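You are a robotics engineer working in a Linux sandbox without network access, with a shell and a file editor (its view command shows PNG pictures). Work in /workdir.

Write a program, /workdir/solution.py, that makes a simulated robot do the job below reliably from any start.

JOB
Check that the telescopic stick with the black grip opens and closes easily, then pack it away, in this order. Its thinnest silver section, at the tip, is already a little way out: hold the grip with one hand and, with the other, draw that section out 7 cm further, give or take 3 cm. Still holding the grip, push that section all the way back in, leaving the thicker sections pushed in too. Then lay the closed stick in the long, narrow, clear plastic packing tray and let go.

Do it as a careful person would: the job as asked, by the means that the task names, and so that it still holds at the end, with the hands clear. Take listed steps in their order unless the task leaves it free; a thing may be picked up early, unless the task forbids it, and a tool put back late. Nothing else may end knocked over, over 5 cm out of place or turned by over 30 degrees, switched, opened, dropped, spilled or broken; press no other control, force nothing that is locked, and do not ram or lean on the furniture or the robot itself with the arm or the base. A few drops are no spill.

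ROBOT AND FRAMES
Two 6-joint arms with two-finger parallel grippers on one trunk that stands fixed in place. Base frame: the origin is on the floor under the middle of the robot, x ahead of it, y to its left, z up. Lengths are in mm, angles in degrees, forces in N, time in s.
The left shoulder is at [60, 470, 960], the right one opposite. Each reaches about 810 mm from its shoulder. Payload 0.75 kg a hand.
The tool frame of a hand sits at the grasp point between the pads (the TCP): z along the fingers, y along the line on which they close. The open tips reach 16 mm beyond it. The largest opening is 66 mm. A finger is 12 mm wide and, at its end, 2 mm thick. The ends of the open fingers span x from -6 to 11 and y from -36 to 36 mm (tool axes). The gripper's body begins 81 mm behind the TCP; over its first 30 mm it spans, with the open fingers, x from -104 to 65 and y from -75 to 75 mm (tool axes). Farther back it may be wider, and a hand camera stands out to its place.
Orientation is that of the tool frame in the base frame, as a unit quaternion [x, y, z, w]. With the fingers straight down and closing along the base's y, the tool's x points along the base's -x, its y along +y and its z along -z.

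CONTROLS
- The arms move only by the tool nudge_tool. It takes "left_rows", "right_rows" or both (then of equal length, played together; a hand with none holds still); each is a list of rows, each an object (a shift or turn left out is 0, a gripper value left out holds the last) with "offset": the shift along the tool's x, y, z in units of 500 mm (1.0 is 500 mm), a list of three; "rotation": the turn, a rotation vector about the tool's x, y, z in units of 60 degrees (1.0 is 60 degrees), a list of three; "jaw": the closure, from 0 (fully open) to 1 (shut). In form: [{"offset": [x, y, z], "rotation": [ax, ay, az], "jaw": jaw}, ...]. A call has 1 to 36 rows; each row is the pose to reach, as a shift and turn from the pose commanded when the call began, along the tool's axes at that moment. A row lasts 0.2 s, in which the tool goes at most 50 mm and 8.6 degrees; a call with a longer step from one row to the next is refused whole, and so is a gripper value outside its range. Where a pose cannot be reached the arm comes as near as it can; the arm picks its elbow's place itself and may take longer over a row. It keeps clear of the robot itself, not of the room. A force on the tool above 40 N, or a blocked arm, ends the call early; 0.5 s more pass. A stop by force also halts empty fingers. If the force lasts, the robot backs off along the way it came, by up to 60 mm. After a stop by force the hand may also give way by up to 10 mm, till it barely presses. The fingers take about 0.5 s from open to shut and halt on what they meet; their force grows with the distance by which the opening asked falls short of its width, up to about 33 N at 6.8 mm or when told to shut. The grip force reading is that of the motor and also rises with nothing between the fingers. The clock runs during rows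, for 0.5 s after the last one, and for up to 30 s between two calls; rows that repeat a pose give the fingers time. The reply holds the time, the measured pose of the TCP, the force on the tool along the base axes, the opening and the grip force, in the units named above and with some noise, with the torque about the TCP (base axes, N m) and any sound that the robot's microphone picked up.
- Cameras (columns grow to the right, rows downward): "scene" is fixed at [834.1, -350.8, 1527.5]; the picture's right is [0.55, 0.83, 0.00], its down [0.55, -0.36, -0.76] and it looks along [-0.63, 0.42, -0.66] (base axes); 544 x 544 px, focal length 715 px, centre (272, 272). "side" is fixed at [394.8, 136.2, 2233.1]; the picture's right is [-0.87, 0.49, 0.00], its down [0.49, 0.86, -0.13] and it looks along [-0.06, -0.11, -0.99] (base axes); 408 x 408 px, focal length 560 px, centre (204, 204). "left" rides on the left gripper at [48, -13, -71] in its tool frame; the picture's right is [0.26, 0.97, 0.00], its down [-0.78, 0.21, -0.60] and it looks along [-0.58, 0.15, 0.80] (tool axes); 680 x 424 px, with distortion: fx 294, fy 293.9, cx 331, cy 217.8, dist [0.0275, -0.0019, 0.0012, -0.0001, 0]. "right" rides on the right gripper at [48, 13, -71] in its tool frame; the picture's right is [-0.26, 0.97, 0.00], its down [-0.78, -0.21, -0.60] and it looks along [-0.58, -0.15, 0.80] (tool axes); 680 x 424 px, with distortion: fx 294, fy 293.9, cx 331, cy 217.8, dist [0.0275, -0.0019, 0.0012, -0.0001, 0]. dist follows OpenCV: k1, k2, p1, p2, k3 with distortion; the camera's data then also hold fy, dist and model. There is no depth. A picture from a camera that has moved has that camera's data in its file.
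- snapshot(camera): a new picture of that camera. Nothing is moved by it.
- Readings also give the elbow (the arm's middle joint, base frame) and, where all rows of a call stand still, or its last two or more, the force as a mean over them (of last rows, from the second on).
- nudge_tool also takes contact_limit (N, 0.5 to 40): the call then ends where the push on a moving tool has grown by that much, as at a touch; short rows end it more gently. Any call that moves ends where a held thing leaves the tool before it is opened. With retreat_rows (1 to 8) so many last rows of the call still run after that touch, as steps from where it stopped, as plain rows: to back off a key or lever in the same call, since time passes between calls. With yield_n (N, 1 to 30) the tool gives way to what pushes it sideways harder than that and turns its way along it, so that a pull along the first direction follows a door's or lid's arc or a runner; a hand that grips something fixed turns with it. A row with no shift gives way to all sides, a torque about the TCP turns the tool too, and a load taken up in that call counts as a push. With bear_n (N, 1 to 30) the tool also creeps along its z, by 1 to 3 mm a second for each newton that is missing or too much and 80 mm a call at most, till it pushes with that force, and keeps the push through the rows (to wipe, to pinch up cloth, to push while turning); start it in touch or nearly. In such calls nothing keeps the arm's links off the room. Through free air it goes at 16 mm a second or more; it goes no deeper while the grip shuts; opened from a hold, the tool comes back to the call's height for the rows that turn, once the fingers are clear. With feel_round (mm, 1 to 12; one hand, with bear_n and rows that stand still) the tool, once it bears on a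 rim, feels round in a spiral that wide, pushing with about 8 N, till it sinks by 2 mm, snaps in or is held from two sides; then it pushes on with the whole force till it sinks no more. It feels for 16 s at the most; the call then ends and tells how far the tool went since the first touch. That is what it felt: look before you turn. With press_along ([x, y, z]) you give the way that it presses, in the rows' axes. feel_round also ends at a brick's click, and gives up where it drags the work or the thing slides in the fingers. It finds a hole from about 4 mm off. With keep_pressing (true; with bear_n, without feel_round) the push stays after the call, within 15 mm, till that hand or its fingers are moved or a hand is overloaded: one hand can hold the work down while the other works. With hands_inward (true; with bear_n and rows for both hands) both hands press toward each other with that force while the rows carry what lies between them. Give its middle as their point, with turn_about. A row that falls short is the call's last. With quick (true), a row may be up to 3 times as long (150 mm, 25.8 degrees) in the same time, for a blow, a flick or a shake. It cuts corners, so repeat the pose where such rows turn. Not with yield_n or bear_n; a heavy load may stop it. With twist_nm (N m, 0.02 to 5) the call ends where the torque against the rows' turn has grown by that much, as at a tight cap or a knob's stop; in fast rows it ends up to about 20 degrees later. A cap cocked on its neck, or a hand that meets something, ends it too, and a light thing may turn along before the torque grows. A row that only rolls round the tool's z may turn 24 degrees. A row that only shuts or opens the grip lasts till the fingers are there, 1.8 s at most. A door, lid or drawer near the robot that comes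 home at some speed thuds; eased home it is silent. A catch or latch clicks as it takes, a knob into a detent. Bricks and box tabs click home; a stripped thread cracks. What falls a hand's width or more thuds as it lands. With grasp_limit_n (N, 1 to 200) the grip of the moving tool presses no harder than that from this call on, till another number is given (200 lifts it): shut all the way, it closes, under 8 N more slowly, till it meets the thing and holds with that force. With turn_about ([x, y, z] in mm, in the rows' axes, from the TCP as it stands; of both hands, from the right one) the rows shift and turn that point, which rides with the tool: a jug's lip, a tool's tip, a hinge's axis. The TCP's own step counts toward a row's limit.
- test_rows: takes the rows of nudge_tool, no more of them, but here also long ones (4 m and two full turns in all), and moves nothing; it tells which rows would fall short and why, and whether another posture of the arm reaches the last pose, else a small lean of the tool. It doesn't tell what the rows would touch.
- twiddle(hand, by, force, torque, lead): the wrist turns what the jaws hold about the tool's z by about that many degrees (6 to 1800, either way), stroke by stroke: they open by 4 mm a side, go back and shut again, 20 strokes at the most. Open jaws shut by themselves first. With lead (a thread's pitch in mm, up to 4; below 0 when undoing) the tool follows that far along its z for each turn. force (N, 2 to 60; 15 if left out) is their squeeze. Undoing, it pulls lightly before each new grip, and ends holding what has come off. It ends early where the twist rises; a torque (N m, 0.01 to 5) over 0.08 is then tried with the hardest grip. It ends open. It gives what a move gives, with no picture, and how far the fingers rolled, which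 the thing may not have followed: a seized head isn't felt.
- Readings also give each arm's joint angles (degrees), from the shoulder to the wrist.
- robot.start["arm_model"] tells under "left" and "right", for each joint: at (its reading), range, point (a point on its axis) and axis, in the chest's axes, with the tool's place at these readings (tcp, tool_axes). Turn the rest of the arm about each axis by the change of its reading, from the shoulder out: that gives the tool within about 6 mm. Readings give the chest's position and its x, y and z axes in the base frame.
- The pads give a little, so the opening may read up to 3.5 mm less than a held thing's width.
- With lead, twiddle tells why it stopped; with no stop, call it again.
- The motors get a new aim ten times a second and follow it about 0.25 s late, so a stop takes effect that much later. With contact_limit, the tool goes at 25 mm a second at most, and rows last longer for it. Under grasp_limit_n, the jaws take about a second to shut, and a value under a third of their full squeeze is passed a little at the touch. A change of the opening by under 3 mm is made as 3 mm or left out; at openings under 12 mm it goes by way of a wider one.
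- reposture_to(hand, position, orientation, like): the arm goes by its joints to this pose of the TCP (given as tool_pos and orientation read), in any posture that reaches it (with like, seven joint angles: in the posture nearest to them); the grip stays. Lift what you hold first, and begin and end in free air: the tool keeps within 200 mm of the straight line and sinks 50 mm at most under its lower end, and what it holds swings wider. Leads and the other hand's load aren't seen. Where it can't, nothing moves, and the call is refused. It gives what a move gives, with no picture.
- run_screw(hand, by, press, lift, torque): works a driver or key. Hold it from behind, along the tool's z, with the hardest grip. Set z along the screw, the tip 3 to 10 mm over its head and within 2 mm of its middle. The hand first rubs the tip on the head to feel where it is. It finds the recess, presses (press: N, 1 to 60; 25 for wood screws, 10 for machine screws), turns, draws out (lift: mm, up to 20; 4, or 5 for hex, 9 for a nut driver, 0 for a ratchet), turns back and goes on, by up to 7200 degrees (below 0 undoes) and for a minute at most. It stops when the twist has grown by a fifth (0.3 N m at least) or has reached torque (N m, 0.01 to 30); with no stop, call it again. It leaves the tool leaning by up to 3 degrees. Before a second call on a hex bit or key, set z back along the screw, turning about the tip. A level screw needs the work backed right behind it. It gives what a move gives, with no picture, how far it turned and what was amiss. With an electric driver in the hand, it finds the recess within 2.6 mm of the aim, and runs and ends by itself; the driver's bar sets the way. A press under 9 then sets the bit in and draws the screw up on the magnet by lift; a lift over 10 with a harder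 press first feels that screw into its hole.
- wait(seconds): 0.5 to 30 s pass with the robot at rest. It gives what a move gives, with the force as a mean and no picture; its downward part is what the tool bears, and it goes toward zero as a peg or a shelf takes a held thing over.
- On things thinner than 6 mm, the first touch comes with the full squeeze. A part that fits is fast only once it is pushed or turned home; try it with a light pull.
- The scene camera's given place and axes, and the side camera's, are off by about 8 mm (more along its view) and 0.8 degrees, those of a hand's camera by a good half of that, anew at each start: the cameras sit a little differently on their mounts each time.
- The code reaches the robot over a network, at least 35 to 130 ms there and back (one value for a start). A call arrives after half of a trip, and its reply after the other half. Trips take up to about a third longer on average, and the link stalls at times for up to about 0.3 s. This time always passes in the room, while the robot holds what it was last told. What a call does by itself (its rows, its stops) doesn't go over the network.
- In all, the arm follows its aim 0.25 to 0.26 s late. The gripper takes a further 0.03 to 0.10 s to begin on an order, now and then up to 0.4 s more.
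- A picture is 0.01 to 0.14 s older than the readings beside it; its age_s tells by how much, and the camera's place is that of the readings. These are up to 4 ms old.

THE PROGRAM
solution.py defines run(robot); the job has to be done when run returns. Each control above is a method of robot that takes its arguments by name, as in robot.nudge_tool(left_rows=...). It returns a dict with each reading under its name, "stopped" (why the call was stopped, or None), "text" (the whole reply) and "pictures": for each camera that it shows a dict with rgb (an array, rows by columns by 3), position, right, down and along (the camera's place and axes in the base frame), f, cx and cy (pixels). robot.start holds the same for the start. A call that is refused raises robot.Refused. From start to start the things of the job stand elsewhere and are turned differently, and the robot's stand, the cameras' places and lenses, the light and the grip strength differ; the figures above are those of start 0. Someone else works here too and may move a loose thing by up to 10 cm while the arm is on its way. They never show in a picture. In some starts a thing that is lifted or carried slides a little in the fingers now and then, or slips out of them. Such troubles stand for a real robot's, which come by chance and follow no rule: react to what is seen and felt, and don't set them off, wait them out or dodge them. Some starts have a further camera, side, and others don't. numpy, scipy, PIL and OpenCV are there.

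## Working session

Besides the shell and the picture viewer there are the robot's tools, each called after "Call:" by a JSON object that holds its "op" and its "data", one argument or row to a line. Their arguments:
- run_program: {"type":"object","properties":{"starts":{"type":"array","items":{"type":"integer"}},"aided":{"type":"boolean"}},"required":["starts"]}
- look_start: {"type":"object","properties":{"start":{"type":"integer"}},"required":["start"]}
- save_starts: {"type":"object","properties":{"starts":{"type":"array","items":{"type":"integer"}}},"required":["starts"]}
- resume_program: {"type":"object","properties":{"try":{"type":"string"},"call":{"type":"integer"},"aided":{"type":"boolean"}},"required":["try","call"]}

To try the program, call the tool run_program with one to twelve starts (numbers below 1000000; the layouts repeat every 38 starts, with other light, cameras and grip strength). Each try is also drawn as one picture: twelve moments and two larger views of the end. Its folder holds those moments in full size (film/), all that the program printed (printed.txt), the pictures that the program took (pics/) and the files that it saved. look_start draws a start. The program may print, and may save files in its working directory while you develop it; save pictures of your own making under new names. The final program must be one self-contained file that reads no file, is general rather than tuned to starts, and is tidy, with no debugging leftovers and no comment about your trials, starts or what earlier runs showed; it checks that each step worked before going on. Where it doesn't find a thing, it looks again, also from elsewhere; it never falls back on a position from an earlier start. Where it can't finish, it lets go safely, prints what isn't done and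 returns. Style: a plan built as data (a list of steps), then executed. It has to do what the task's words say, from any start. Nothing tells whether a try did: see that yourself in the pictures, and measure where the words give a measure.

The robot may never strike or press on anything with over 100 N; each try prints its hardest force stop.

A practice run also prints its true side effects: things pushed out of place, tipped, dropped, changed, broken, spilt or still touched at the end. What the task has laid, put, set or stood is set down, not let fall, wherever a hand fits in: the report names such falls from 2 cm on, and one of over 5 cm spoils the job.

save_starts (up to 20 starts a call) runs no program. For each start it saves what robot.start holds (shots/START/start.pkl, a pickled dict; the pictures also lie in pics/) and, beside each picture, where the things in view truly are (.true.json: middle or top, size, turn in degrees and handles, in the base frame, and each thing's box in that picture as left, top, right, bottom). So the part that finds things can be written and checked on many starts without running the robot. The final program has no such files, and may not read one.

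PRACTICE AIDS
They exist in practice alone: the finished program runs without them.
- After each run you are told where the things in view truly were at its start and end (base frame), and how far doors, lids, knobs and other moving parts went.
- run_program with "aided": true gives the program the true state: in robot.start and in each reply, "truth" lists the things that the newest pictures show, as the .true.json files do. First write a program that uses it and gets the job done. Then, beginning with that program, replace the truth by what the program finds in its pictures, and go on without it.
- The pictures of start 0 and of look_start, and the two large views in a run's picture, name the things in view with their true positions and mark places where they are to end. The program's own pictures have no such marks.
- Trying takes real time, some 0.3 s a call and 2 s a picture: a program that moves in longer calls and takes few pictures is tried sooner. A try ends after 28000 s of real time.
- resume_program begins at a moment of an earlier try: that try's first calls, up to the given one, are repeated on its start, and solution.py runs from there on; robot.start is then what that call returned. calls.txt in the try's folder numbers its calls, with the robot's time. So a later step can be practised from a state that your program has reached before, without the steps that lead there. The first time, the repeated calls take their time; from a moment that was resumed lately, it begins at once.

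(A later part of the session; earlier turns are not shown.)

Call:
{"op": "run_program", "data": {
  "starts": [22,456028,2,33,41,47,53,56,65,10,19,26],
  "aided": true
}}

```text
start 22: the program ran to its end; ended at 206 s after 196 calls; force stops 0; side effects: none; picture: runs/021_start22/film.png
truly, at the start (base frame, mm): telescopic stick middle [506.0, 238.0, 940.0], turned -79.0 degrees; stick tip section middle [492.0, 163.0, 940.0], slid to 35.0 (shut 0.0, open 218.0); clear packing tray middle [653.0, 127.0, 937.0], turned -85.0 degrees; wrist cord middle [596.0, 380.0, 932.0]; zip case lid middle [562.0, 455.0, 945.0], turned to 167.3 degrees (shut 0.0, open 178.0); quick start card middle [596.0, 460.0, 943.0], turned 95.0 degrees; lid pocket cord middle [608.0, 461.0, 950.0]
truly, at the end (base frame, mm): telescopic stick middle [649.0, 143.0, 945.0], turned 7.0 degrees; stick tip section middle [654.0, 101.0, 945.0], slid to 0.0 (shut 0.0, open 218.0); clear packing tray middle [647.0, 127.0, 937.0], turned -83.0 degrees; practice wall middle [560.0, -610.0, 1080.0], turned 90.0 degrees; practice wall hatch middle [620.0, -608.0, 1014.0], turned to 0.0 degrees (shut 0.0, open 130.0); mirror tip middle [745.0, -75.0, 952.0], turned 68.0 degrees; practice drain pipe middle [798.0, -390.0, 990.0], turned 90.0 degrees
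truly, parts that move: stick tip section slides from 0 (shut) to 218 (open) mm: 35 at the start, -0 to 103 on the way, 0 at the end; zip case lid turns from 0 (shut) to 178 (open) degrees: 167.3 at the start, 167.3 to 167.4 on the way, 167.4 at the end; practice wall hatch turns from 0 (shut) to 130 (open) degrees: 0 at the start, 0 to 0 on the way, 0 at the end; camera power button slides from 0 (shut) to 2 (open) mm: -0 at the start, -0 to -0 on the way, -0 at the end; camera light button slides from 0 (shut) to 2 (open) mm: -0 at the start, -0 to -0 on the way, -0 at the end; viewer power button slides from 0 (shut) to 2 (open) mm: -0 at the start, -0 to -0 on the way, -0 at the end; stick fourth section slides from 0 (shut) to 218 (open) mm: 0 at the start, 0 to 0.5 on the way, 0 at the end; stick third section slides from 0 (shut) to 218 (open) mm: 0 at the start, 0 to 0.5 on the way, 0 at the end
Setback while trying to take the black grip in the left hand: things lie otherwise than was planned for.
The stick has been opened and closed, and lies in the tray.

start 456028: the program ran to its end; ended at 230 s after 164 calls; force stops 1, the hardest at 40 N; side effects: none; picture: runs/021_start456028/film.png
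truly, at the start (base frame, mm): telescopic stick middle [356.0, 188.0, 940.0], turned -79.0 degrees; stick tip section middle [342.0, 113.0, 940.0], slid to 35.0 (shut 0.0, open 218.0); clear packing tray middle [482.0, 135.0, 937.0], turned -96.0 degrees; warranty card middle [297.0, 555.0, 930.0], turned 107.0 degrees; specification leaflet middle [336.0, 599.0, 931.0], its own corners [[401.0, 542.0, 930.0], [402.0, 557.0, 931.0], [263.0, 570.0, 931.0], [262.0, 555.0, 931.0]], 57% lying open; microphone lead middle [263.0, 617.0, 1211.0]; camera box middle [449.0, 740.0, 976.0], turned -1.0 degrees; zip case middle [404.0, 492.0, 940.0], turned 95.0 degrees; case zip middle [454.0, 546.0, 948.0], slid to 0.0 (shut 104.0, open 0.0); user guide leaflet middle [477.0, 611.0, 931.0], its own corners [[544.0, 557.0, 930.0], [545.0, 572.0, 930.0], [405.0, 579.0, 930.0], [404.0, 564.0, 930.0]], 57% lying open; microphone mute switch middle [219.0, 454.0, 1249.0], slid to 0.0 (shut 0.0, open 10.0); microphone middle [186.0, 462.0, 1254.0], turned to 0.1 degrees (shut 0.0, open 25.0); white charging lead middle [395.0, 425.0, 940.0]; stick fourth section middle [352.0, 168.0, 940.0], slid to 0.0 (shut 0.0, open 218.0); stick third section middle [353.0, 172.0, 940.0], slid to 0.0 (shut 0.0, open 218.0); stick second section middle [354.0, 176.0, 940.0], slid to 0.0 (shut 0.0, open 218.0)
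truly, at the end (base frame, mm): telescopic stick middle [484.0, 150.0, 945.0], turned -7.0 degrees; stick tip section middle [479.0, 108.0, 945.0], slid to 0.0 (shut 0.0, open 218.0); clear packing tray middle [482.0, 135.0, 937.0], turned -96.0 degrees; mirror tip middle [595.0, -125.0, 952.0], turned 68.0 degrees; practice drain pipe middle [648.0, -440.0, 990.0], turned 90.0 degrees; magnet tip middle [610.0, -80.0, 956.0], turned 63.0 degrees; hook tip middle [595.0, -35.0, 960.0], turned 59.0 degrees; practice wall middle [410.0, -660.0, 1080.0], turned 90.0 degrees; practice wall hatch middle [470.0, -658.0, 1014.0], turned to 0.0 degrees (shut 0.0, open 130.0); steel parts dish middle [720.0, -35.0, 944.0], turned 90.0 degrees; stick third section middle [482.0, 133.0, 945.0], slid to 0.0 (shut 0.0, open 218.0); stick second section middle [483.0, 137.0, 945.0], slid to 0.0 (shut 0.0, open 218.0); stick first section middle [483.0, 141.0, 945.0], slid to 0.0 (shut 0.0, open 218.0); moisture meter middle [618.0, -640.0, 942.0], turned 100.0 degrees
truly, parts that move: stick tip section slides from 0 (shut) to 218 (open) mm: 35 at the start, -0 to 107.9 on the way, 0 at the end; case zip slides from 104 (shut) to 0 (open) mm: 0 at the start, 0 to 0 on the way, 0 at the end; microphone mute switch slides from 0 (shut) to 10 (open) mm: 0 at the start, 0 to 0 on the way, 0 at the end; microphone turns from 0 (shut) to 25 (open) degrees: 0.1 at the start, 0.1 to 0.1 on the way, 0.1 at the end; stick fourth section slides from 0 (shut) to 218 (open) mm: 0 at the start, 0 to 0.6 on the way, 0 at the end; stick third section slides from 0 (shut) to 218 (open) mm: 0 at the start, 0 to 0.5 on the way, 0 at the end; stick second section slides from 0 (shut) to 218 (open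) mm: 0 at the start, 0 to 0.5 on the way, 0 at the end; microphone bracket turns from 0 (shut) to -25 (open) degrees: 0 at the start, 0 to 0 on the way, 0 at the end
  !! 22 row 3 (right hand): the force on the tool passed its limit at 40 []
The stick has been opened and closed, and lies in the tray.

start 2: the program ran to its end; ended at 160 s after 146 calls; force stops 0; side effects: none; picture: runs/021_start2/film.png
truly, at the start (base frame, mm): telescopic stick middle [456.0, 88.0, 940.0], turned -79.0 degrees; stick tip section middle [442.0, 13.0, 940.0], slid to 35.0 (shut 0.0, open 218.0); clear packing tray middle [612.0, -89.0, 937.0], turned -92.0 degrees; stick fourth section middle [452.0, 68.0, 940.0], slid to 0.0 (shut 0.0, open 218.0); stick third section middle [453.0, 72.0, 940.0], slid to 0.0 (shut 0.0, open 218.0); stick second section middle [454.0, 76.0, 940.0], slid to 0.0 (shut 0.0, open 218.0); stick first section middle [454.0, 80.0, 940.0], slid to 0.0 (shut 0.0, open 218.0); microphone mute switch middle [319.0, 354.0, 1250.0], slid to 0.0 (shut 0.0, open 10.0); foam windscreen middle [248.0, 332.0, 1300.0], turned 72.0 degrees; microphone middle [286.0, 362.0, 1254.0], turned to 0.0 degrees (shut 0.0, open 25.0); wrist cord middle [546.0, 230.0, 932.0]; zip case lid middle [512.0, 305.0, 945.0], turned to 167.3 degrees (shut 0.0, open 178.0); lid pocket cord middle [516.0, 307.0, 950.0]; white charging lead middle [495.0, 325.0, 940.0]; lid pocket cord middle [532.0, 308.0, 950.0]; lid pocket cord middle [545.0, 310.0, 950.0]
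truly, at the end (base frame, mm): telescopic stick middle [614.0, -73.0, 945.0], turned 178.0 degrees; stick tip section middle [613.0, -115.0, 945.0], slid to 0.0 (shut 0.0, open 218.0); clear packing tray middle [612.0, -89.0, 937.0], turned -92.0 degrees; stick fourth section middle [613.0, -94.0, 945.0], slid to 0.0 (shut 0.0, open 218.0); stick third section middle [613.0, -90.0, 945.0], slid to 0.0 (shut 0.0, open 218.0); stick second section middle [613.0, -86.0, 945.0], slid to 0.0 (shut 0.0, open 218.0); stick first section middle [613.0, -82.0, 945.0], slid to 0.0 (shut 0.0, open 218.0); mirror tip middle [695.0, -225.0, 952.0], turned 68.0 degrees; magnet tip middle [710.0, -180.0, 956.0], turned 63.0 degrees; hook tip middle [695.0, -135.0, 960.0], turned 59.0 degrees; inspection camera middle [680.0, 39.0, 943.0], turned 98.0 degrees; practice drain pipe middle [748.0, -540.0, 990.0], turned 90.0 degrees
truly, parts that move: stick tip section slides from 0 (shut) to 218 (open) mm: 35 at the start, -0 to 105.6 on the way, 0 at the end; stick fourth section slides from 0 (shut) to 218 (open) mm: 0 at the start, 0 to 0.6 on the way, 0 at the end; stick third section slides from 0 (shut) to 218 (open) mm: 0 at the start, 0 to 0.6 on the way, 0 at the end; stick second section slides from 0 (shut) to 218 (open) mm: 0 at the start, 0 to 0.5 on the way, 0 at the end; stick first section slides from 0 (shut) to 218 (open) mm: 0 at the start, 0 to 0.5 on the way, 0 at the end; microphone mute switch slides from 0 (shut) to 10 (open) mm: 0 at the start, 0 to 0 on the way, 0 at the end; microphone turns from 0 (shut) to 25 (open) degrees: 0 at the start, 0 to 0 on the way, 0 at the end; zip case lid turns from 0 (shut) to 178 (open) degrees: 167.3 at the start, 167.3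 to 167.4 on the way, 167.4 at the end
The stick has been opened and closed, and lies in the tray.

start 33: the program ran to its end; ended at 180 s after 167 calls; force stops 0; side effects: none; picture: runs/021_start33/film.png
truly, at the start (base frame, mm): telescopic stick middle [506.0, 238.0, 940.0], turned -79.0 degrees; stick tip section middle [492.0, 163.0, 940.0], slid to 35.0 (shut 0.0, open 218.0); clear packing tray middle [638.0, 58.0, 937.0], turned -86.0 degrees; stick second section middle [504.0, 226.0, 940.0], slid to 0.0 (shut 0.0, open 218.0); stick first section middle [504.0, 230.0, 940.0], slid to 0.0 (shut 0.0, open 218.0); wrist cord middle [596.0, 380.0, 932.0]; zip case lid middle [562.0, 455.0, 945.0], turned to 167.3 degrees (shut 0.0, open 178.0); lid pocket cord middle [566.0, 457.0, 950.0]; white charging lead middle [545.0, 475.0, 940.0]; lid pocket cord middle [582.0, 458.0, 950.0]; lid pocket cord middle [595.0, 460.0, 950.0]; quick start card middle [596.0, 460.0, 943.0], turned 95.0 degrees; lid pocket cord middle [608.0, 461.0, 950.0]; small white plug middle [604.0, 471.0, 944.0], turned 95.0 degrees
truly, at the end (base frame, mm): telescopic stick middle [635.0, 73.0, 944.0], turned -176.0 degrees; stick tip section middle [637.0, 31.0, 944.0], slid to 0.0 (shut 0.0, open 218.0); clear packing tray middle [638.0, 58.0, 937.0], turned -86.0 degrees; practice wall middle [560.0, -610.0, 1080.0], turned 90.0 degrees; mirror tip middle [745.0, -75.0, 952.0], turned 68.0 degrees; practice drain pipe middle [798.0, -390.0, 990.0], turned 90.0 degrees; stick fourth section middle [636.0, 52.0, 944.0], slid to 0.0 (shut 0.0, open 218.0); stick third section middle [636.0, 56.0, 944.0], slid to 0.0 (shut 0.0, open 218.0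); stick second section middle [636.0, 60.0, 944.0], slid to 0.0 (shut 0.0, open 218.0); stick first section middle [635.0, 64.0, 944.0], slid to 0.0 (shut 0.0, open 218.0)
truly, parts that move: stick tip section slides from 0 (shut) to 218 (open) mm: 35 at the start, -0 to 103.3 on the way, 0 at the end; stick second section slides from 0 (shut) to 218 (open) mm: 0 at the start, 0 to 0.5 on the way, 0 at the end; stick first section slides from 0 (shut) to 218 (open) mm: 0 at the start, 0 to 0.4 on the way, 0 at the end; zip case lid turns from 0 (shut) to 178 (open) degrees: 167.3 at the start, 167.3 to 167.4 on the way, 167.4 at the end; camera power button slides from 0 (shut) to 2 (open) mm: -0 at the start, -0 to -0 on the way, -0 at the end; camera light button slides from 0 (shut) to 2 (open) mm: -0 at the start, -0 to -0 on the way, -0 at the end; stick fourth section slides from 0 (shut) to 218 (open) mm: 0 at the start, 0 to 0.6 on the way, 0 at the end; stick third section slides from 0 (shut) to 218 (open) mm: 0 at the start, 0 to 0.5 on the way, 0 at the end
The stick has been opened and closed, and lies in the tray.

start 41: the program ran to its end; ended at 181 s after 150 calls; force stops 0; side effects: none; picture: runs/021_start41/film.png
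truly, at the start (base frame, mm): telescopic stick middle [356.0, 188.0, 940.0], turned -79.0 degrees; stick tip section middle [342.0, 113.0, 940.0], slid to 35.0 (shut 0.0, open 218.0); clear packing tray middle [480.0, 53.0, 937.0], turned -84.0 degrees; warranty card middle [297.0, 555.0, 930.0], turned 107.0 degrees; specification leaflet middle [336.0, 599.0, 931.0], its own corners [[401.0, 542.0, 930.0], [402.0, 557.0, 931.0], [263.0, 570.0, 931.0], [262.0, 555.0, 931.0]], 57% lying open; microphone lead middle [274.0, 615.0, 1214.0]; zip case middle [404.0, 492.0, 940.0], turned 95.0 degrees; camera box middle [449.0, 740.0, 976.0], turned -1.0 degrees; case zip middle [454.0, 546.0, 948.0], slid to 0.0 (shut 104.0, open 0.0); user guide leaflet middle [477.0, 611.0, 931.0], its own corners [[544.0, 557.0, 930.0], [545.0, 572.0, 930.0], [405.0, 579.0, 930.0], [404.0, 564.0, 930.0]], 57% lying open; microphone middle [187.0, 461.0, 1256.0], turned to -1.2 degrees (shut 0.0, open 25.0); white charging lead middle [395.0, 425.0, 940.0]; zip case lid middle [412.0, 405.0, 945.0], turned to 167.3 degrees (shut 0.0, open 178.0); lid pocket cord middle [416.0, 407.0, 950.0]; big white plug middle [449.0, 435.0, 941.0], turned 95.0 degrees; microphone bracket middle [202.0, 541.0, 1337.0], turned to 0.0 degrees (shut 0.0, open -25.0)
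truly, at the end (base frame, mm): telescopic stick middle [483.0, 69.0, 945.0], turned 6.0 degrees; stick tip section middle [487.0, 28.0, 945.0], slid to 0.0 (shut 0.0, open 218.0); clear packing tray middle [481.0, 53.0, 937.0], turned -84.0 degrees; mirror tip middle [595.0, -125.0, 952.0], turned 68.0 degrees; practice drain pipe middle [648.0, -440.0, 990.0], turned 90.0 degrees; magnet tip middle [610.0, -80.0, 956.0], turned 63.0 degrees; hook tip middle [595.0, -35.0, 960.0], turned 59.0 degrees; stick fourth section middle [485.0, 48.0, 945.0], slid to 0.0 (shut 0.0, open 218.0); stick third section middle [485.0, 52.0, 945.0], slid to 0.0 (shut 0.0, open 218.0); stick second section middle [484.0, 56.0, 945.0], slid to 0.0 (shut 0.0, open 218.0); stick first section middle [484.0, 60.0, 945.0], slid to 0.0 (shut 0.0, open 218.0); practice wall middle [410.0, -660.0, 1080.0], turned 90.0 degrees; wrist cord middle [420.0, 207.0, 938.0]; steel parts dish middle [720.0, -35.0, 944.0], turned 90.0 degrees
truly, parts that move: stick tip section slides from 0 (shut) to 218 (open) mm: 35 at the start, -0 to 106 on the way, 0 at the end; case zip slides from 104 (shut) to 0 (open) mm: 0 at the start, 0 to 0 on the way, 0 at the end; microphone turns from 0 (shut) to 25 (open) degrees: -1.2 at the start, -1.3 to -0.9 on the way, -0.9 at the end; zip case lid turns from 0 (shut) to 178 (open) degrees: 167.3 at the start, 167.3 to 167.3 on the way, 167.3 at the end; microphone bracket turns from 0 (shut) to -25 (open) degrees: 0 at the start, 0 to 0 on the way, 0 at the end; boom lock knob turns from 0 (shut) to 120 (open) degrees: 0 at the start, 0 to 0 on the way, 0 at the end; stick first section slides from 0 (shut) to 218 (open) mm: 0 at the start, 0 to 0.4 on the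 way, 0 at the end; stick second section slides from 0 (shut) to 218 (open) mm: 0 at the start, 0 to 0.5 on the way, 0 at the end
Setback while trying to take the black grip in the left hand: things lie otherwise than was planned for.
The stick has been opened and closed, and lies in the tray.

start 47: the simulator could not run this start; take another

start 53: the program ran to its end; ended at 143 s after 142 calls; force stops 0; side effects: none; picture: runs/021_start53/film.png
truly, at the start (base frame, mm): telescopic stick middle [406.0, 138.0, 940.0], turned -79.0 degrees; stick tip section middle [392.0, 63.0, 940.0], slid to 35.0 (shut 0.0, open 218.0); clear packing tray middle [526.0, -17.0, 937.0], turned -103.0 degrees; stick first section middle [404.0, 130.0, 940.0], slid to 0.0 (shut 0.0, open 218.0); stick second section middle [404.0, 126.0, 940.0], slid to 0.0 (shut 0.0, open 218.0); stick third section middle [403.0, 122.0, 940.0], slid to 0.0 (shut 0.0, open 218.0); stick fourth section middle [402.0, 118.0, 940.0], slid to 0.0 (shut 0.0, open 218.0); wrist cord middle [496.0, 280.0, 932.0]; lid pocket cord middle [466.0, 357.0, 950.0]; zip case lid middle [462.0, 355.0, 945.0], turned to 167.3 degrees (shut 0.0, open 178.0); lid pocket cord middle [482.0, 358.0, 950.0]; camera light button middle [630.0, 89.0, 956.0], slid to -0.0 (shut 0.0, open 2.0); lid pocket cord middle [495.0, 360.0, 950.0]; camera power button middle [632.0, 72.0, 956.0], slid to -0.0 (shut 0.0, open 2.0); inspection camera middle [630.0, 89.0, 943.0], turned 98.0 degrees; white charging lead middle [445.0, 375.0, 940.0]
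truly, at the end (base frame, mm): telescopic stick middle [534.0, -2.0, 945.0], turned -13.0 degrees; stick tip section middle [524.0, -43.0, 945.0], slid to 0.0 (shut 0.0, open 218.0); clear packing tray middle [526.0, -17.0, 937.0], turned -103.0 degrees; mirror tip middle [645.0, -175.0, 952.0], turned 68.0 degrees; stick first section middle [532.0, -11.0, 945.0], slid to 0.0 (shut 0.0, open 218.0); magnet tip middle [660.0, -130.0, 956.0], turned 63.0 degrees; hook tip middle [645.0, -85.0, 960.0], turned 59.0 degrees; practice drain pipe middle [698.0, -490.0, 990.0], turned 90.0 degrees; steel parts dish middle [770.0, -85.0, 944.0], turned 90.0 degrees; practice wall middle [460.0, -710.0, 1080.0], turned 90.0 degrees; inspection camera middle [630.0, 89.0, 943.0], turned 98.0 degrees
truly, parts that move: stick tip section slides from 0 (shut) to 218 (open) mm: 35 at the start, -0 to 106 on the way, 0 at the end; stick first section slides from 0 (shut) to 218 (open) mm: 0 at the start, 0 to 0.4 on the way, 0 at the end; stick second section slides from 0 (shut) to 218 (open) mm: 0 at the start, 0 to 0.5 on the way, 0 at the end; stick third section slides from 0 (shut) to 218 (open) mm: 0 at the start, 0 to 0.5 on the way, 0 at the end; stick fourth section slides from 0 (shut) to 218 (open) mm: 0 at the start, 0 to 0.6 on the way, 0 at the end; zip case lid turns from 0 (shut) to 178 (open) degrees: 167.3 at the start, 167.3 to 167.3 on the way, 167.3 at the end; camera light button slides from 0 (shut) to 2 (open) mm: -0 at the start, -0 to -0 on the way, -0 at the end; camera power button slides from 0 (shut) to 2 (open) mm: -0 at the start, -0 to -0 on the way, -0 at the end
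The stick has been opened and closed, and lies in the tray.

start 56: the program ran to its end; ended at 163 s after 143 calls; force stops 0; side effects: none; picture: runs/021_start56/film.png
truly, at the start (base frame, mm): telescopic stick middle [456.0, 188.0, 940.0], turned -79.0 degrees; stick tip section middle [442.0, 113.0, 940.0], slid to 35.0 (shut 0.0, open 218.0); clear packing tray middle [598.0, 79.0, 937.0], turned 93.0 degrees; stick second section middle [454.0, 176.0, 940.0], slid to 0.0 (shut 0.0, open 218.0); stick first section middle [454.0, 180.0, 940.0], slid to 0.0 (shut 0.0, open 218.0); wrist cord middle [546.0, 330.0, 932.0]; zip case lid middle [512.0, 405.0, 945.0], turned to 167.3 degrees (shut 0.0, open 178.0); lid pocket cord middle [516.0, 407.0, 950.0]; white charging lead middle [495.0, 425.0, 940.0]; lid pocket cord middle [532.0, 408.0, 950.0]; lid pocket cord middle [545.0, 410.0, 950.0]; quick start card middle [546.0, 410.0, 943.0], turned 95.0 degrees
truly, at the end (base frame, mm): telescopic stick middle [598.0, 96.0, 945.0], turned 3.0 degrees; stick tip section middle [600.0, 54.0, 945.0], slid to 0.0 (shut 0.0, open 218.0); clear packing tray middle [598.0, 79.0, 937.0], turned 93.0 degrees; mirror tip middle [695.0, -125.0, 952.0], turned 68.0 degrees; magnet tip middle [710.0, -80.0, 956.0], turned 63.0 degrees; practice drain pipe middle [748.0, -440.0, 990.0], turned 90.0 degrees; practice wall middle [510.0, -660.0, 1080.0], turned 90.0 degrees; hook tip middle [695.0, -35.0, 960.0], turned 59.0 degrees; stick second section middle [599.0, 83.0, 945.0], slid to 0.0 (shut 0.0, open 218.0); stick first section middle [599.0, 87.0, 945.0], slid to 0.0 (shut 0.0, open 218.0)
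truly, parts that move: stick tip section slides from 0 (shut) to 218 (open) mm: 35 at the start, -0 to 103.7 on the way, 0 at the end; stick second section slides from 0 (shut) to 218 (open) mm: 0 at the start, 0 to 0.4 on the way, 0 at the end; stick first section slides from 0 (shut) to 218 (open) mm: 0 at the start, 0 to 0.4 on the way, 0 at the end; zip case lid turns from 0 (shut) to 178 (open) degrees: 167.3 at the start, 167.3 to 167.3 on the way, 167.3 at the end; camera power button slides from 0 (shut) to 2 (open) mm: -0 at the start, -0 to -0 on the way, -0 at the end; camera light button slides from 0 (shut) to 2 (open) mm: -0 at the start, -0 to -0 on the way, -0 at the end; stick fourth section slides from 0 (shut) to 218 (open) mm: 0 at the start, 0 to 0.5 on the way, 0 at the end; stick third section slides from 0 (shut) to 218 (open) mm: 0 at the start, 0 to 0.5 on the way, 0 at the end
The stick has been opened and closed, and lies in the tray.

start 65: the simulator could not run this start; take another

start 10: the program ran to its end; ended at 199 s after 176 calls; force stops 0; side effects: none; picture: runs/021_start10/film.png
truly, at the start (base frame, mm): telescopic stick middle [456.0, 188.0, 940.0], turned -79.0 degrees; stick tip section middle [442.0, 113.0, 940.0], slid to 35.0 (shut 0.0, open 218.0); clear packing tray middle [610.0, 137.0, 937.0], turned 92.0 degrees; microphone lead middle [355.0, 615.0, 1211.0]; microphone middle [286.0, 462.0, 1254.0], turned to 0.0 degrees (shut 0.0, open 25.0); microphone bracket middle [301.0, 541.0, 1335.0], turned to 0.0 degrees (shut 0.0, open -25.0); boom lock knob middle [326.0, 591.0, 1367.0], turned to 0.0 degrees (shut 0.0, open 120.0); warranty card middle [397.0, 555.0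, 930.0], turned 107.0 degrees; specification leaflet middle [436.0, 599.0, 931.0], its own corners [[501.0, 542.0, 930.0], [502.0, 557.0, 931.0], [363.0, 570.0, 931.0], [362.0, 555.0, 931.0]], 57% lying open; foam windscreen middle [248.0, 432.0, 1300.0], turned 72.0 degrees; stick fourth section middle [452.0, 168.0, 940.0], slid to 0.0 (shut 0.0, open 218.0); stick third section middle [453.0, 172.0, 940.0], slid to 0.0 (shut 0.0, open 218.0); camera box middle [549.0, 740.0, 976.0], turned -1.0 degrees; upper boom arm middle [459.0, 841.0, 1347.0], turned to 0.0 degrees (shut 0.0, open -30.0); zip case middle [504.0, 492.0, 940.0], turned 95.0 degrees; case zip middle [554.0, 546.0, 948.0], slid to 0.0 (shut 104.0, open 0.0)
truly, at the end (base frame, mm): telescopic stick middle [610.0, 155.0, 945.0], turned -178.0 degrees; stick tip section middle [611.0, 113.0, 945.0], slid to 0.0 (shut 0.0, open 218.0); clear packing tray middle [610.0, 137.0, 937.0], turned 92.0 degrees; mirror tip middle [695.0, -125.0, 952.0], turned 68.0 degrees; magnet tip middle [710.0, -80.0, 956.0], turned 63.0 degrees; practice drain pipe middle [748.0, -440.0, 990.0], turned 90.0 degrees; practice wall middle [510.0, -660.0, 1080.0], turned 90.0 degrees; hook tip middle [695.0, -35.0, 960.0], turned 59.0 degrees; practice wall hatch middle [570.0, -658.0, 1014.0], turned to 0.0 degrees (shut 0.0, open 130.0)
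truly, parts that move: stick tip section slides from 0 (shut) to 218 (open) mm: 35 at the start, -0 to 103.6 on the way, 0 at the end; microphone turns from 0 (shut) to 25 (open) degrees: 0 at the start, 0 to 0 on the way, 0 at the end; microphone bracket turns from 0 (shut) to -25 (open) degrees: 0 at the start, 0 to 0 on the way, 0 at the end; boom lock knob turns from 0 (shut) to 120 (open) degrees: 0 at the start, 0 to 0 on the way, 0 at the end; stick fourth section slides from 0 (shut) to 218 (open) mm: 0 at the start, 0 to 0.6 on the way, 0 at the end; stick third section slides from 0 (shut) to 218 (open) mm: 0 at the start, 0 to 0.5 on the way, 0 at the end; upper boom arm turns from 0 (shut) to -30 (open) degrees: 0 at the start, 0 to 0 on the way, 0 at the end; case zip slides from 104 (shut) to 0 (open) mm: 0 at the start, 0 to 0 on the way, 0 at the end
The stick has been opened and closed, and lies in the tray.

start 19: the program ran to its end; ended at 185 s after 149 calls; force stops 1, the hardest at 40 N; side effects: none; picture: runs/021_start19/film.png
truly, at the start (base frame, mm): telescopic stick middle [456.0, 138.0, 940.0], turned -79.0 degrees; stick tip section middle [442.0, 63.0, 940.0], slid to 35.0 (shut 0.0, open 218.0); clear packing tray middle [598.0, 50.0, 937.0], turned 92.0 degrees; microphone lead middle [355.0, 565.0, 1211.0]; microphone bracket middle [301.0, 491.0, 1335.0], turned to 0.0 degrees (shut 0.0, open -25.0); boom lock knob middle [326.0, 541.0, 1367.0], turned to 0.0 degrees (shut 0.0, open 120.0); microphone middle [286.0, 412.0, 1254.0], turned to 0.0 degrees (shut 0.0, open 25.0); warranty card middle [397.0, 505.0, 930.0], turned 107.0 degrees; specification leaflet middle [436.0, 549.0, 931.0],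 its own corners [[501.0, 492.0, 930.0], [502.0, 507.0, 931.0], [363.0, 520.0, 931.0], [362.0, 505.0, 931.0]], 57% lying open; foam windscreen middle [248.0, 382.0, 1300.0], turned 72.0 degrees; upper boom arm middle [459.0, 791.0, 1347.0], turned to 0.0 degrees (shut 0.0, open -30.0); camera box middle [549.0, 690.0, 976.0], turned -1.0 degrees; stick fourth section middle [452.0, 118.0, 940.0], slid to 0.0 (shut 0.0, open 218.0); zip case middle [504.0, 442.0, 940.0], turned 95.0 degrees; case zip middle [554.0, 496.0, 948.0], slid to 0.0 (shut 104.0, open 0.0); user guide leaflet middle [577.0, 561.0, 931.0], its own corners [[644.0, 507.0, 930.0], [645.0, 522.0, 930.0], [505.0, 529.0, 930.0], [504.0, 514.0, 930.0]], 57% lying open
truly, at the end (base frame, mm): telescopic stick middle [600.0, 67.0, 945.0], turned 2.0 degrees; stick tip section middle [601.0, 25.0, 945.0], slid to 0.0 (shut 0.0, open 218.0); clear packing tray middle [597.0, 50.0, 937.0], turned 93.0 degrees; mirror tip middle [695.0, -175.0, 952.0], turned 68.0 degrees; magnet tip middle [710.0, -130.0, 956.0], turned 63.0 degrees; hook tip middle [695.0, -85.0, 960.0], turned 59.0 degrees; practice drain pipe middle [748.0, -490.0, 990.0], turned 90.0 degrees; practice wall middle [510.0, -710.0, 1080.0], turned 90.0 degrees
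truly, parts that move: stick tip section slides from 0 (shut) to 218 (open) mm: 35 at the start, -0 to 103.4 on the way, 0 at the end; microphone bracket turns from 0 (shut) to -25 (open) degrees: 0 at the start, 0 to 0 on the way, 0 at the end; boom lock knob turns from 0 (shut) to 120 (open) degrees: 0 at the start, 0 to 0 on the way, 0 at the end; microphone turns from 0 (shut) to 25 (open) degrees: 0 at the start, 0 to 0 on the way, 0 at the end; upper boom arm turns from 0 (shut) to -30 (open) degrees: 0 at the start, 0 to 0 on the way, 0 at the end; stick fourth section slides from 0 (shut) to 218 (open) mm: 0 at the start, 0 to 0.6 on the way, 0 at the end; case zip slides from 104 (shut) to 0 (open) mm: 0 at the start, 0 to 0 on the way, 0 at the end; zip case lid turns from 0 (shut) to 178 (open) degrees: 167.3 at the start, 167.3 to 167.3 on the way, 167.3 at the end
  !! 142 row 3 (right hand): the force on the tool passed its limit at 40 []
The stick has been opened and closed, and lies in the tray.

start 26: the program ran to its end; ended at 219 s after 182 calls; force stops 1, the hardest at 40 N; side effects: none; picture: runs/021_start26/film.png
truly, at the start (base frame, mm): telescopic stick middle [506.0, 188.0, 940.0], turned -79.0 degrees; stick tip section middle [492.0, 113.0, 940.0], slid to 35.0 (shut 0.0, open 218.0); clear packing tray middle [641.0, 14.0, 937.0], turned 86.0 degrees; microphone lead middle [405.0, 615.0, 1211.0]; microphone middle [336.0, 462.0, 1254.0], turned to 0.0 degrees (shut 0.0, open 25.0); microphone bracket middle [351.0, 541.0, 1335.0], turned to 0.0 degrees (shut 0.0, open -25.0); boom lock knob middle [376.0, 591.0, 1367.0], turned to 0.0 degrees (shut 0.0, open 120.0); foam windscreen middle [298.0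, 432.0, 1300.0], turned 72.0 degrees; warranty card middle [447.0, 555.0, 930.0], turned 107.0 degrees; specification leaflet middle [486.0, 599.0, 931.0], its own corners [[551.0, 542.0, 930.0], [552.0, 557.0, 931.0], [413.0, 570.0, 931.0], [412.0, 555.0, 931.0]], 57% lying open; upper boom arm middle [509.0, 841.0, 1347.0], turned to 0.0 degrees (shut 0.0, open -30.0); camera box middle [599.0, 740.0, 976.0], turned -1.0 degrees; zip case middle [554.0, 492.0, 940.0], turned 95.0 degrees; case zip middle [604.0, 546.0, 948.0], slid to 0.0 (shut 104.0, open 0.0); white charging lead middle [545.0, 425.0, 940.0]; user guide leaflet middle [627.0, 611.0, 931.0], its own corners [[694.0, 557.0, 930.0], [695.0, 572.0, 930.0], [555.0, 579.0, 930.0], [554.0, 564.0, 930.0]], 57% lying open
truly, at the end (base frame, mm): telescopic stick middle [640.0, 31.0, 944.0], turned 174.0 degrees; stick tip section middle [636.0, -11.0, 944.0], slid to 0.0 (shut 0.0, open 218.0); clear packing tray middle [640.0, 14.0, 937.0], turned 86.0 degrees; mirror tip middle [745.0, -125.0, 952.0], turned 68.0 degrees; practice wall middle [560.0, -660.0, 1080.0], turned 90.0 degrees; magnet tip middle [760.0, -80.0, 956.0], turned 63.0 degrees; practice drain pipe middle [798.0, -440.0, 990.0], turned 90.0 degrees; hook tip middle [745.0, -35.0, 960.0], turned 59.0 degrees; practice wall hatch middle [620.0, -658.0, 1014.0], turned to 0.0 degrees (shut 0.0, open 130.0)
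truly, parts that move: stick tip section slides from 0 (shut) to 218 (open) mm: 35 at the start, -0 to 102.6 on the way, 0 at the end; microphone turns from 0 (shut) to 25 (open) degrees: 0 at the start, 0 to 0 on the way, 0 at the end; microphone bracket turns from 0 (shut) to -25 (open) degrees: 0 at the start, 0 to 0 on the way, 0 at the end; boom lock knob turns from 0 (shut) to 120 (open) degrees: 0 at the start, 0 to 0 on the way, 0 at the end; upper boom arm turns from 0 (shut) to -30 (open) degrees: 0 at the start, 0 to 0 on the way, 0 at the end; case zip slides from 104 (shut) to 0 (open) mm: 0 at the start, 0 to 0 on the way, 0 at the end; practice wall hatch turns from 0 (shut) to 130 (open) degrees: 0 at the start, 0 to 0 on the way, 0 at the end; zip case lid turns from 0 (shut) to 178 (open) degrees: 167.3 at the start, 167.3 to 167.4 on the way, 167.4 at the end
  !! 165 row 3 (left hand): the force on the tool passed its limit at 40  []
The stick has been opened and closed, and lies in the tray.
```

```bash
cd /workdir && python3 dev/summ.py 021 && grep -n -E "^==|Setback| > " runs/021_start41/dbg.txt | head -60; ls runs/021_start41 runs/021_start41/film
```

```text
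021_start10 side F22.8 l60p-10 r90p20 l-28p24 r196p16 r264p16 rel along-1.0 across-0.4 drop10 maxmiss5 [left, right] stops 0
021_start19 side F32.7 r118p20 l-28p32 r196p16 r265p16 rel along1.0 across-0.4 drop8 maxmiss4 [left, right] stops 1
021_start2 side F20.7 l-28p0 r196p32 r268p32 r60p32 rel along1.0 across0.4 drop11 maxmiss5 [left, right] stops 0
021_start22 side F32.9 l90p-10 r90p32 r118p32 l-12p32 r196p16 r264p16 rel along1.7 across-1.1 drop9 maxmiss7 [left, right] stops 0
     Setback while trying to take the black grip in the left hand: things lie otherwise than was planned for.
021_start26 side F27.2 l0p0 r118p32 l-28p32 r196p16 r264p16 rel along0.1 across-2.2 drop12 maxmiss6 [left, right] stops 1
021_start33 side F33.1 l90p0 r118p32 l-28p32 r196p16 r265p16 rel along1.9 across-0.9 drop12 maxmiss6 [left, right] stops 0
021_start41 side F32.9 r90p20 r60p32 l-12p8 r196p32 r268p32 rel along1.1 across1.7 drop11 maxmiss5 [left, right] stops 0
     Setback while trying to take the black grip in the left hand: things lie otherwise than was planned for.
021_start456028 side F29.1 r60p32 l-28p0 r196p32 r270p32 rel along1.9 across0.4 drop11 maxmiss4 [left, right] stops 1
021_start53 side F20.9 r90p20 l-28p24 r196p16 r268p16 rel along0.7 across-1.0 drop11 maxmiss5 [left, right] stops 0
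021_start56 side F32.7 r118p32 l-28p32 r196p16 r265p16 rel along-0.0 across-0.1 drop12 maxmiss5 [left, right] stops 0
1:== get_ready #0 t0.0 cal[] 
2:== find #14 t45.1 cal[] play [0.2 1.7 0.5 0.4 0.2 0.2] [0.2 1.8 0.7 0.4 0.2 0.2]
7:== take_grip #16 t45.1 cal[] 
8: > #18 close_on right 90 p20
14:Setback while trying to take the black grip in the left hand: things lie otherwise than was planned for.
15:== find #24 t66.3 cal['right'] play [0.2 1.7 0.5 0.4 0.2 0.2] [0.2 1.8 0.7 0.4 0.2 0.2]
20:== take_grip #28 t66.3 cal['right'] 
21: > #28 close_on right 60 p32
38: > #44 set_down [365.4 -10.  940.1]
40: > #46 carry [365.4 -10.  940.1] 949.8245829627137
43: > #48 let_go 44.0
49: > #54 close_on left -12 p8
71:== hold_out #79 t119.6 cal['left', 'right'] 
72: > #79 lift
78: > #83 carry [363.4 -24.3 967. ] 967.0
84:== draw_tip #88 t125.5 cal['left', 'right'] 
85: > #88 slide_tip 104.08361236885247 12
86: > #88 close_on right 196 p32
107:== push_tip #109 t140.6 cal['left', 'right'] 
108: > #109 slide_tip 0.0 1.8
109: > #109 close_on right 268 p32
120:== pack #121 t152.7 cal['left', 'right'] 
122: > #123 lift
123: > #123 carry [479.4  63.4 953.9] 967.0
138: > #138 let_go 28.7
143:== check #144 t173.1 cal['left', 'right'] 
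runs/021_start41:
calls.txt
dbg.txt
film
film.png
log.pkl
pics
printed.txt
solution.py

runs/021_start41/film:
00_0s.png
01_29s.png
02_45s.png
03_67s.png
04_79s.png
05_99s.png
06_112s.png
07_126s.png
08_134s.png
09_153s.png
10_167s.png
11_181s.png
```

View /workdir/runs/021_start41/film.png

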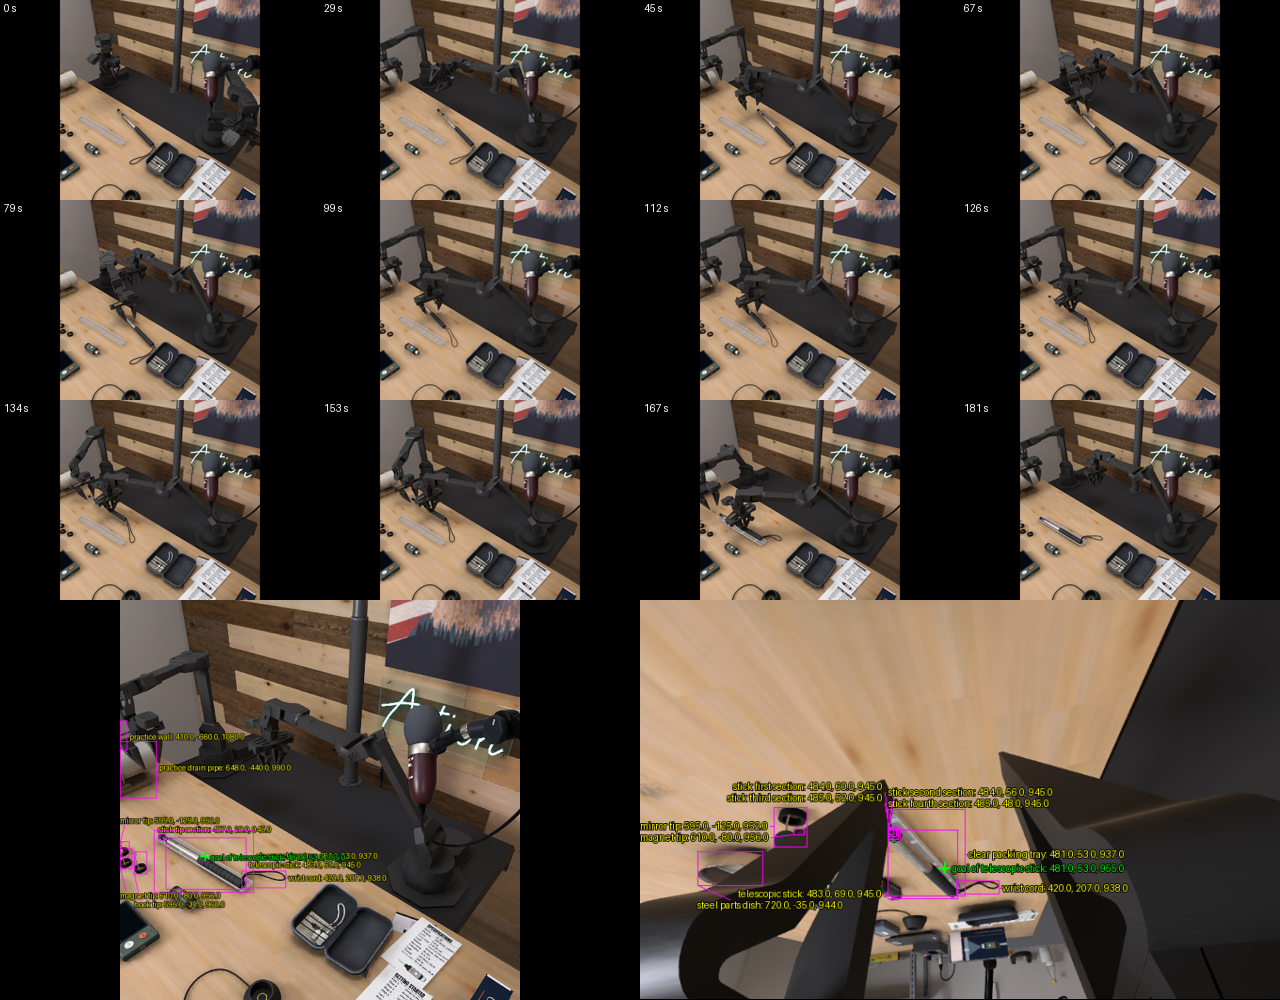

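```bash
cd /workdir && for r in 456028 19 26; do echo "--- $r"; grep -n -B6 -A5 '!!' runs/021_start$r/dbg.txt | cut -c1-220; done; echo; sed -n 1,22p runs/021_start41/dbg.txt | cut -c1-260; echo; grep -n -B12 -A8 Setback runs/021_start22/dbg.txt | cut -c1-260
```

```text
--- 456028
3-   #17 stick [357.2 191.8 940.2] yaw-100.9 dip-0.0 out34.5 |T [356. 188. 940.] yaw-79.0 tip76.3 dz0.0
4-        scene:63/64 x35/36 c0.56 s0.5 | side:45/52 x21/27 c0.40 s0.7
5-   #17 tray [483.6 142.1 930. ] yaw-96.1 |T [482. 135. 937.] yaw-96.0
6-        scene:76/76 x36/36 c0.46 s1.1 | side:55/57 x23/23 c0.41 s0.5
7-== take_grip #17 t46.0 cal[] 
8- > #19 close_on right 60 p32
9:  !! 22 row 3 (right hand): the force on the tool passed its limit at 40 []
10-   #23 move right [344.8 130.8 983.7] miss[ 1.5  0.9 -1.9] 0.2deg n2 F[14.2 23.9  7.2] elbow1154
11-   #26 stick [356.5 192.5 940.2] yaw-100.9 dip-0.0 out34.3 |T [356. 188. 940.] yaw-79.0 tip76.3 dz0.0
12-        right:32/32 x5/5 c0.60 s1.5 | scene:63/64 x35/36 c0.56 s0.1 | side:51/53 x23/25 c0.48 s0.3
13-   #26 tray [483.  139.5 930. ] yaw-96.1 |T [482. 135. 937.] yaw-96.0
14-        right:BAD 8/8 x4/4 c0.09 s0.7 | scene:76/76 x36/36 c0.46 s0.2 | side:73/73 x36/36 c0.41 s0.2
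--- 19
135- > #135 let_go 28.8
136-   #141 stick [601.4  62.4 944.4] yaw-88.0 dip-0.1 out0.0 |T [600.  67. 945.] yaw2.0 tip42.0 dz0.0
137-        left:28/41 x14/27 c0.42 s0.7 | right:25/25 x22/22 c0.45 s0.5 | scene:52/53 x30/31 c0.48 s0.8 | side:27/32 x23/27 c0.35 s0.2
138-   #141 tray [599.3  44.8 929.9] yaw92.1 |T [597.  50. 937.] yaw93.0
139-        left:25/25 x5/5 c0.41 s1.7 | right:19/19 x6/6 c0.52 s0.3 | scene:33/33 x11/11 c0.56 s0.2 | side:28/28 x8/8 c0.49 s0.2
140-== check #141 t167.9 cal['left', 'right'] 
141:  !! 142 row 3 (right hand): the force on the tool passed its limit at 40 []
142-   #149 stick [601.7  62.5 945. ] yaw-88.1 dip0.0 out0.2 |T [600.  67. 945.] yaw2.0 tip42.0 dz0.0
143-        left:BAD 0/0 x0/0 c0.00 s0.0 | right:10/11 x3/4 c0.63 s0.4 | scene:57/58 x30/31 c0.48 s0.3 | side:57/59 x29/31 c0.49 s0.4
144-   #149 tray [599.1  44.9 929.9] yaw92.2 |T [597.  50. 937.] yaw93.0
145-        left:BAD 0/0 x0/0 c0.00 s0.0 | right:BAD 4/5 x2/2 c-0.24 s0.5 | scene:36/36 x11/11 c0.45 s0.3 | side:44/45 x14/14 c0.57 s0.4
146-The stick has been opened and closed, and lies in the tray.
--- 26
168-   #160 tray [659.1  25.8 930. ] yaw86.0 |T [641.  14. 937.] yaw86.0
169-        left:BAD 4/4 x0/0 c0.95 s1.0 | right:14/16 x12/12 c0.39 s0.4 | scene:20/21 x8/9 c0.42 s0.1 | side:16/16 x7/7 c0.66 s0.2
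170-   #164 stick [658.2  43.8 966.9] yaw-93.8 dip0.4 out0.0 |T [640.  32. 966.] yaw177.0 tip42.0 dz0.0
171-        left:23/34 x13/24 c0.29 s0.2 | right:21/21 x21/21 c0.56 s0.2 | scene:39/41 x23/25 c0.57 s0.3 | side:20/23 x20/22 c0.41 s0.3
172-   #164 tray [659.   25.9 930. ] yaw86.0 |T [641.  14. 937.] yaw86.0
173-        left:BAD 5/5 x1/1 c0.64 s1.0 | right:15/16 x12/12 c0.39 s0.4 | scene:19/20 x8/9 c0.43 s0.1 | side:16/16 x7/7 c0.66 s0.2
174:  !! 165 row 3 (left hand): the force on the tool passed its limit at 40  []
175-   #166 move left [654.3  77.1 968.9] miss[-0.8 -0.5 -1. ] 0.4deg n2 F[-4.2  2.5 -0.8] elbow1142
176-   #170 stick [657.6  42.8 957.9] yaw-94.1 dip0.1 out0.0 |T [640.  31. 957.] yaw176.0 tip42.1 dz0.0
177-        left:24/35 x13/24 c0.33 s0.1 | right:21/21 x21/21 c0.51 s0.4 | scene:38/41 x23/26 c0.54 s0.3 | side:20/23 x20/22 c0.44 s0.1
178-   #170 tray [659.   25.8 930. ] yaw86.0 |T [641.  14. 937.] yaw86.0
179-        left:BAD 4/4 x1/1 c0.76 s0.6 | right:13/13 x9/9 c0.45 s0.4 | scene:23/23 x7/7 c0.48 s0.1 | side:14/14 x5/5 c0.71 s0.2

== get_ready #0 t0.0 cal[] 
== find #14 t45.1 cal[] play [0.2 1.7 0.5 0.4 0.2 0.2] [0.2 1.8 0.7 0.4 0.2 0.2]
   #16 stick [360.3 167.1 940.1] yaw-100.5 dip-0.0 out34.7 |T [356. 188. 940.] yaw-79.0 tip76.3 dz0.0
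        scene:64/64 x36/36 c0.53 s0.9 | side:BAD 41/56 x13/28 c0.44 s1.4 | side:39/39 x11/11 c0.61 s0.7 | scene:36/37 x8/9 c0.61 s1.4
   #16 tray [483.4  37.7 930. ] yaw-84.0 |T [480.  53. 937.] yaw-84.0
        scene:76/76 x36/36 c0.56 s0.8 | side:62/63 x28/29 c0.49 s1.6
== take_grip #16 t45.1 cal[] 
 > #18 close_on right 90 p20
   #21 move right [342.   80.9 984. ] miss[-1.1  1.5  3.8] 0.2deg n1 F[-3.7 -6.1 -5.2] elbow1167
   #24 stick [360.3 179.2 940.2] yaw-101.0 dip-0.0 out34.2 |T [356. 188. 940.] yaw-79.0 tip76.3 dz0.0
        right:43/45 x16/18 c0.52 s2.4 | scene:45/46 x17/18 c0.53 s0.3 | side:38/38 x10/10 c0.62 s0.3
   #24 tray [483.5  43.  930. ] yaw-84.1 |T [480.  53. 937.] yaw-84.0
        right:13/13 x5/5 c0.22 s0.7 | scene:76/76 x36/36 c0.55 s0.4 | side:76/76 x36/36 c0.50 s0.2
Setback while trying to take the black grip in the left hand: things lie otherwise than was planned for.
== find #24 t66.3 cal['right'] play [0.2 1.7 0.5 0.4 0.2 0.2] [0.2 1.8 0.7 0.4 0.2 0.2]
   #28 stick [359.8 179.4 940.1] yaw-100.9 dip-0.1 out34.0 |T [356. 188. 940.] yaw-79.0 tip76.3 dz0.0
        left:BAD 0/0 x0/0 c0.00 s0.0 | right:43/43 x16/16 c0.54 s0.3 | scene:46/47 x18/19 c0.53 s0.2 | side:38/38 x10/10 c0.62 s0.1
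   #28 tray [483.4  43.2 930. ] yaw-84.1 |T [480.  53. 937.] yaw-84.0
        left:BAD 0/0 x0/0 c0.00 s0.0 | right:13/13 x5/5 c0.21 s0.4 | scene:76/76 x36/36 c0.56 s0.3 | side:76/76 x36/36 c0.50 s0.2
== take_grip #28 t66.3 cal['right'] 
 > #28 close_on right 60 p32
   #30 move right [347.4 115.4 983.7] miss[0.7 0.3 1.3] 0.3deg n1 F[ -8.  -12.6  -6.8] elbow1168

35- > #32 let_go 44.0
36-   #35 move left [421.7  81.5 982.1] miss[-0.3 -1.6 -0.9] 0.3deg n2 F[-13.1  14.7  -5.4] elbow1152
37-   #38 stick [439.4 171.2 940.3] yaw-99.9 dip0.0 out35.3 |T [454. 178. 941.] yaw-10.0 tip76.1 dz0.0
38-        left:27/27 x27/27 c0.51 s0.7 | scene:37/37 x9/9 c0.58 s0.8 | side:44/51 x16/23 c0.50 s0.9
39-   #38 tray [638.6 119.  929.8] yaw-84.8 |T [653. 127. 937.] yaw-85.0
40-        left:BAD 2/3 x2/3 c-0.47 s0.2 | scene:76/76 x36/36 c0.51 s0.1 | side:76/76 x36/36 c0.48 s0.1
41- > #39 close_on right 90 p32
42-   #42 move right [423.   77.3 983.7] miss[1.5 0.5 3. ] 0.4deg n1 F[1.  0.1 0. ] elbow1156
43-   #45 stick [441.4 175.5 940.4] yaw-99.9 dip-0.0 out35.4 |T [454. 178. 941.] yaw-10.0 tip76.1 dz0.0
44-        right:43/43 x16/16 c0.55 s4.7 | scene:43/44 x15/16 c0.53 s0.5 | side:46/46 x18/18 c0.55 s0.3
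45-   #45 tray [640.3 123.  929.7] yaw-84.9 |T [653. 127. 937.] yaw-85.0
46-        right:BAD 3/4 x0/0 c-0.14 s0.6 | scene:76/76 x36/36 c0.52 s0.1 | side:76/76 x36/36 c0.48 s0.1
47:Setback while trying to take the black grip in the left hand: things lie otherwise than was planned for.
48-== find #45 t61.8 cal['left', 'right'] play [0.2 1.8 0.5 0.4 0.2 0.2] [0.2 1.5 0.8 0.4 0.3 0.2]
49-   #49 stick [441.5 175.5 940.5] yaw-99.9 dip-0.0 out35.5 |T [454. 178. 941.] yaw-10.0 tip76.1 dz0.0
50-        left:BAD 0/0 x0/0 c0.00 s0.0 | right:43/43 x16/16 c0.55 s0.5 | scene:43/44 x15/16 c0.53 s0.3 | side:46/46 x18/18 c0.54 s0.3
51-   #49 tray [640.4 123.  929.7] yaw-84.9 |T [653. 127. 937.] yaw-85.0
52-        left:BAD 0/0 x0/0 c0.00 s0.0 | right:BAD 3/4 x0/0 c-0.08 s0.5 | scene:76/76 x36/36 c0.52 s0.1 | side:76/76 x36/36 c0.48 s0.1
53-== take_grip #49 t61.8 cal['left', 'right'] 
54- > #49 close_on right 118 p32
55-   #52 move right [420.3  54.1 984. ] miss[-0.7  2.2  4.6] 0.7deg n2 F[ 0.3  2.6 -1. ] elbow1162
```

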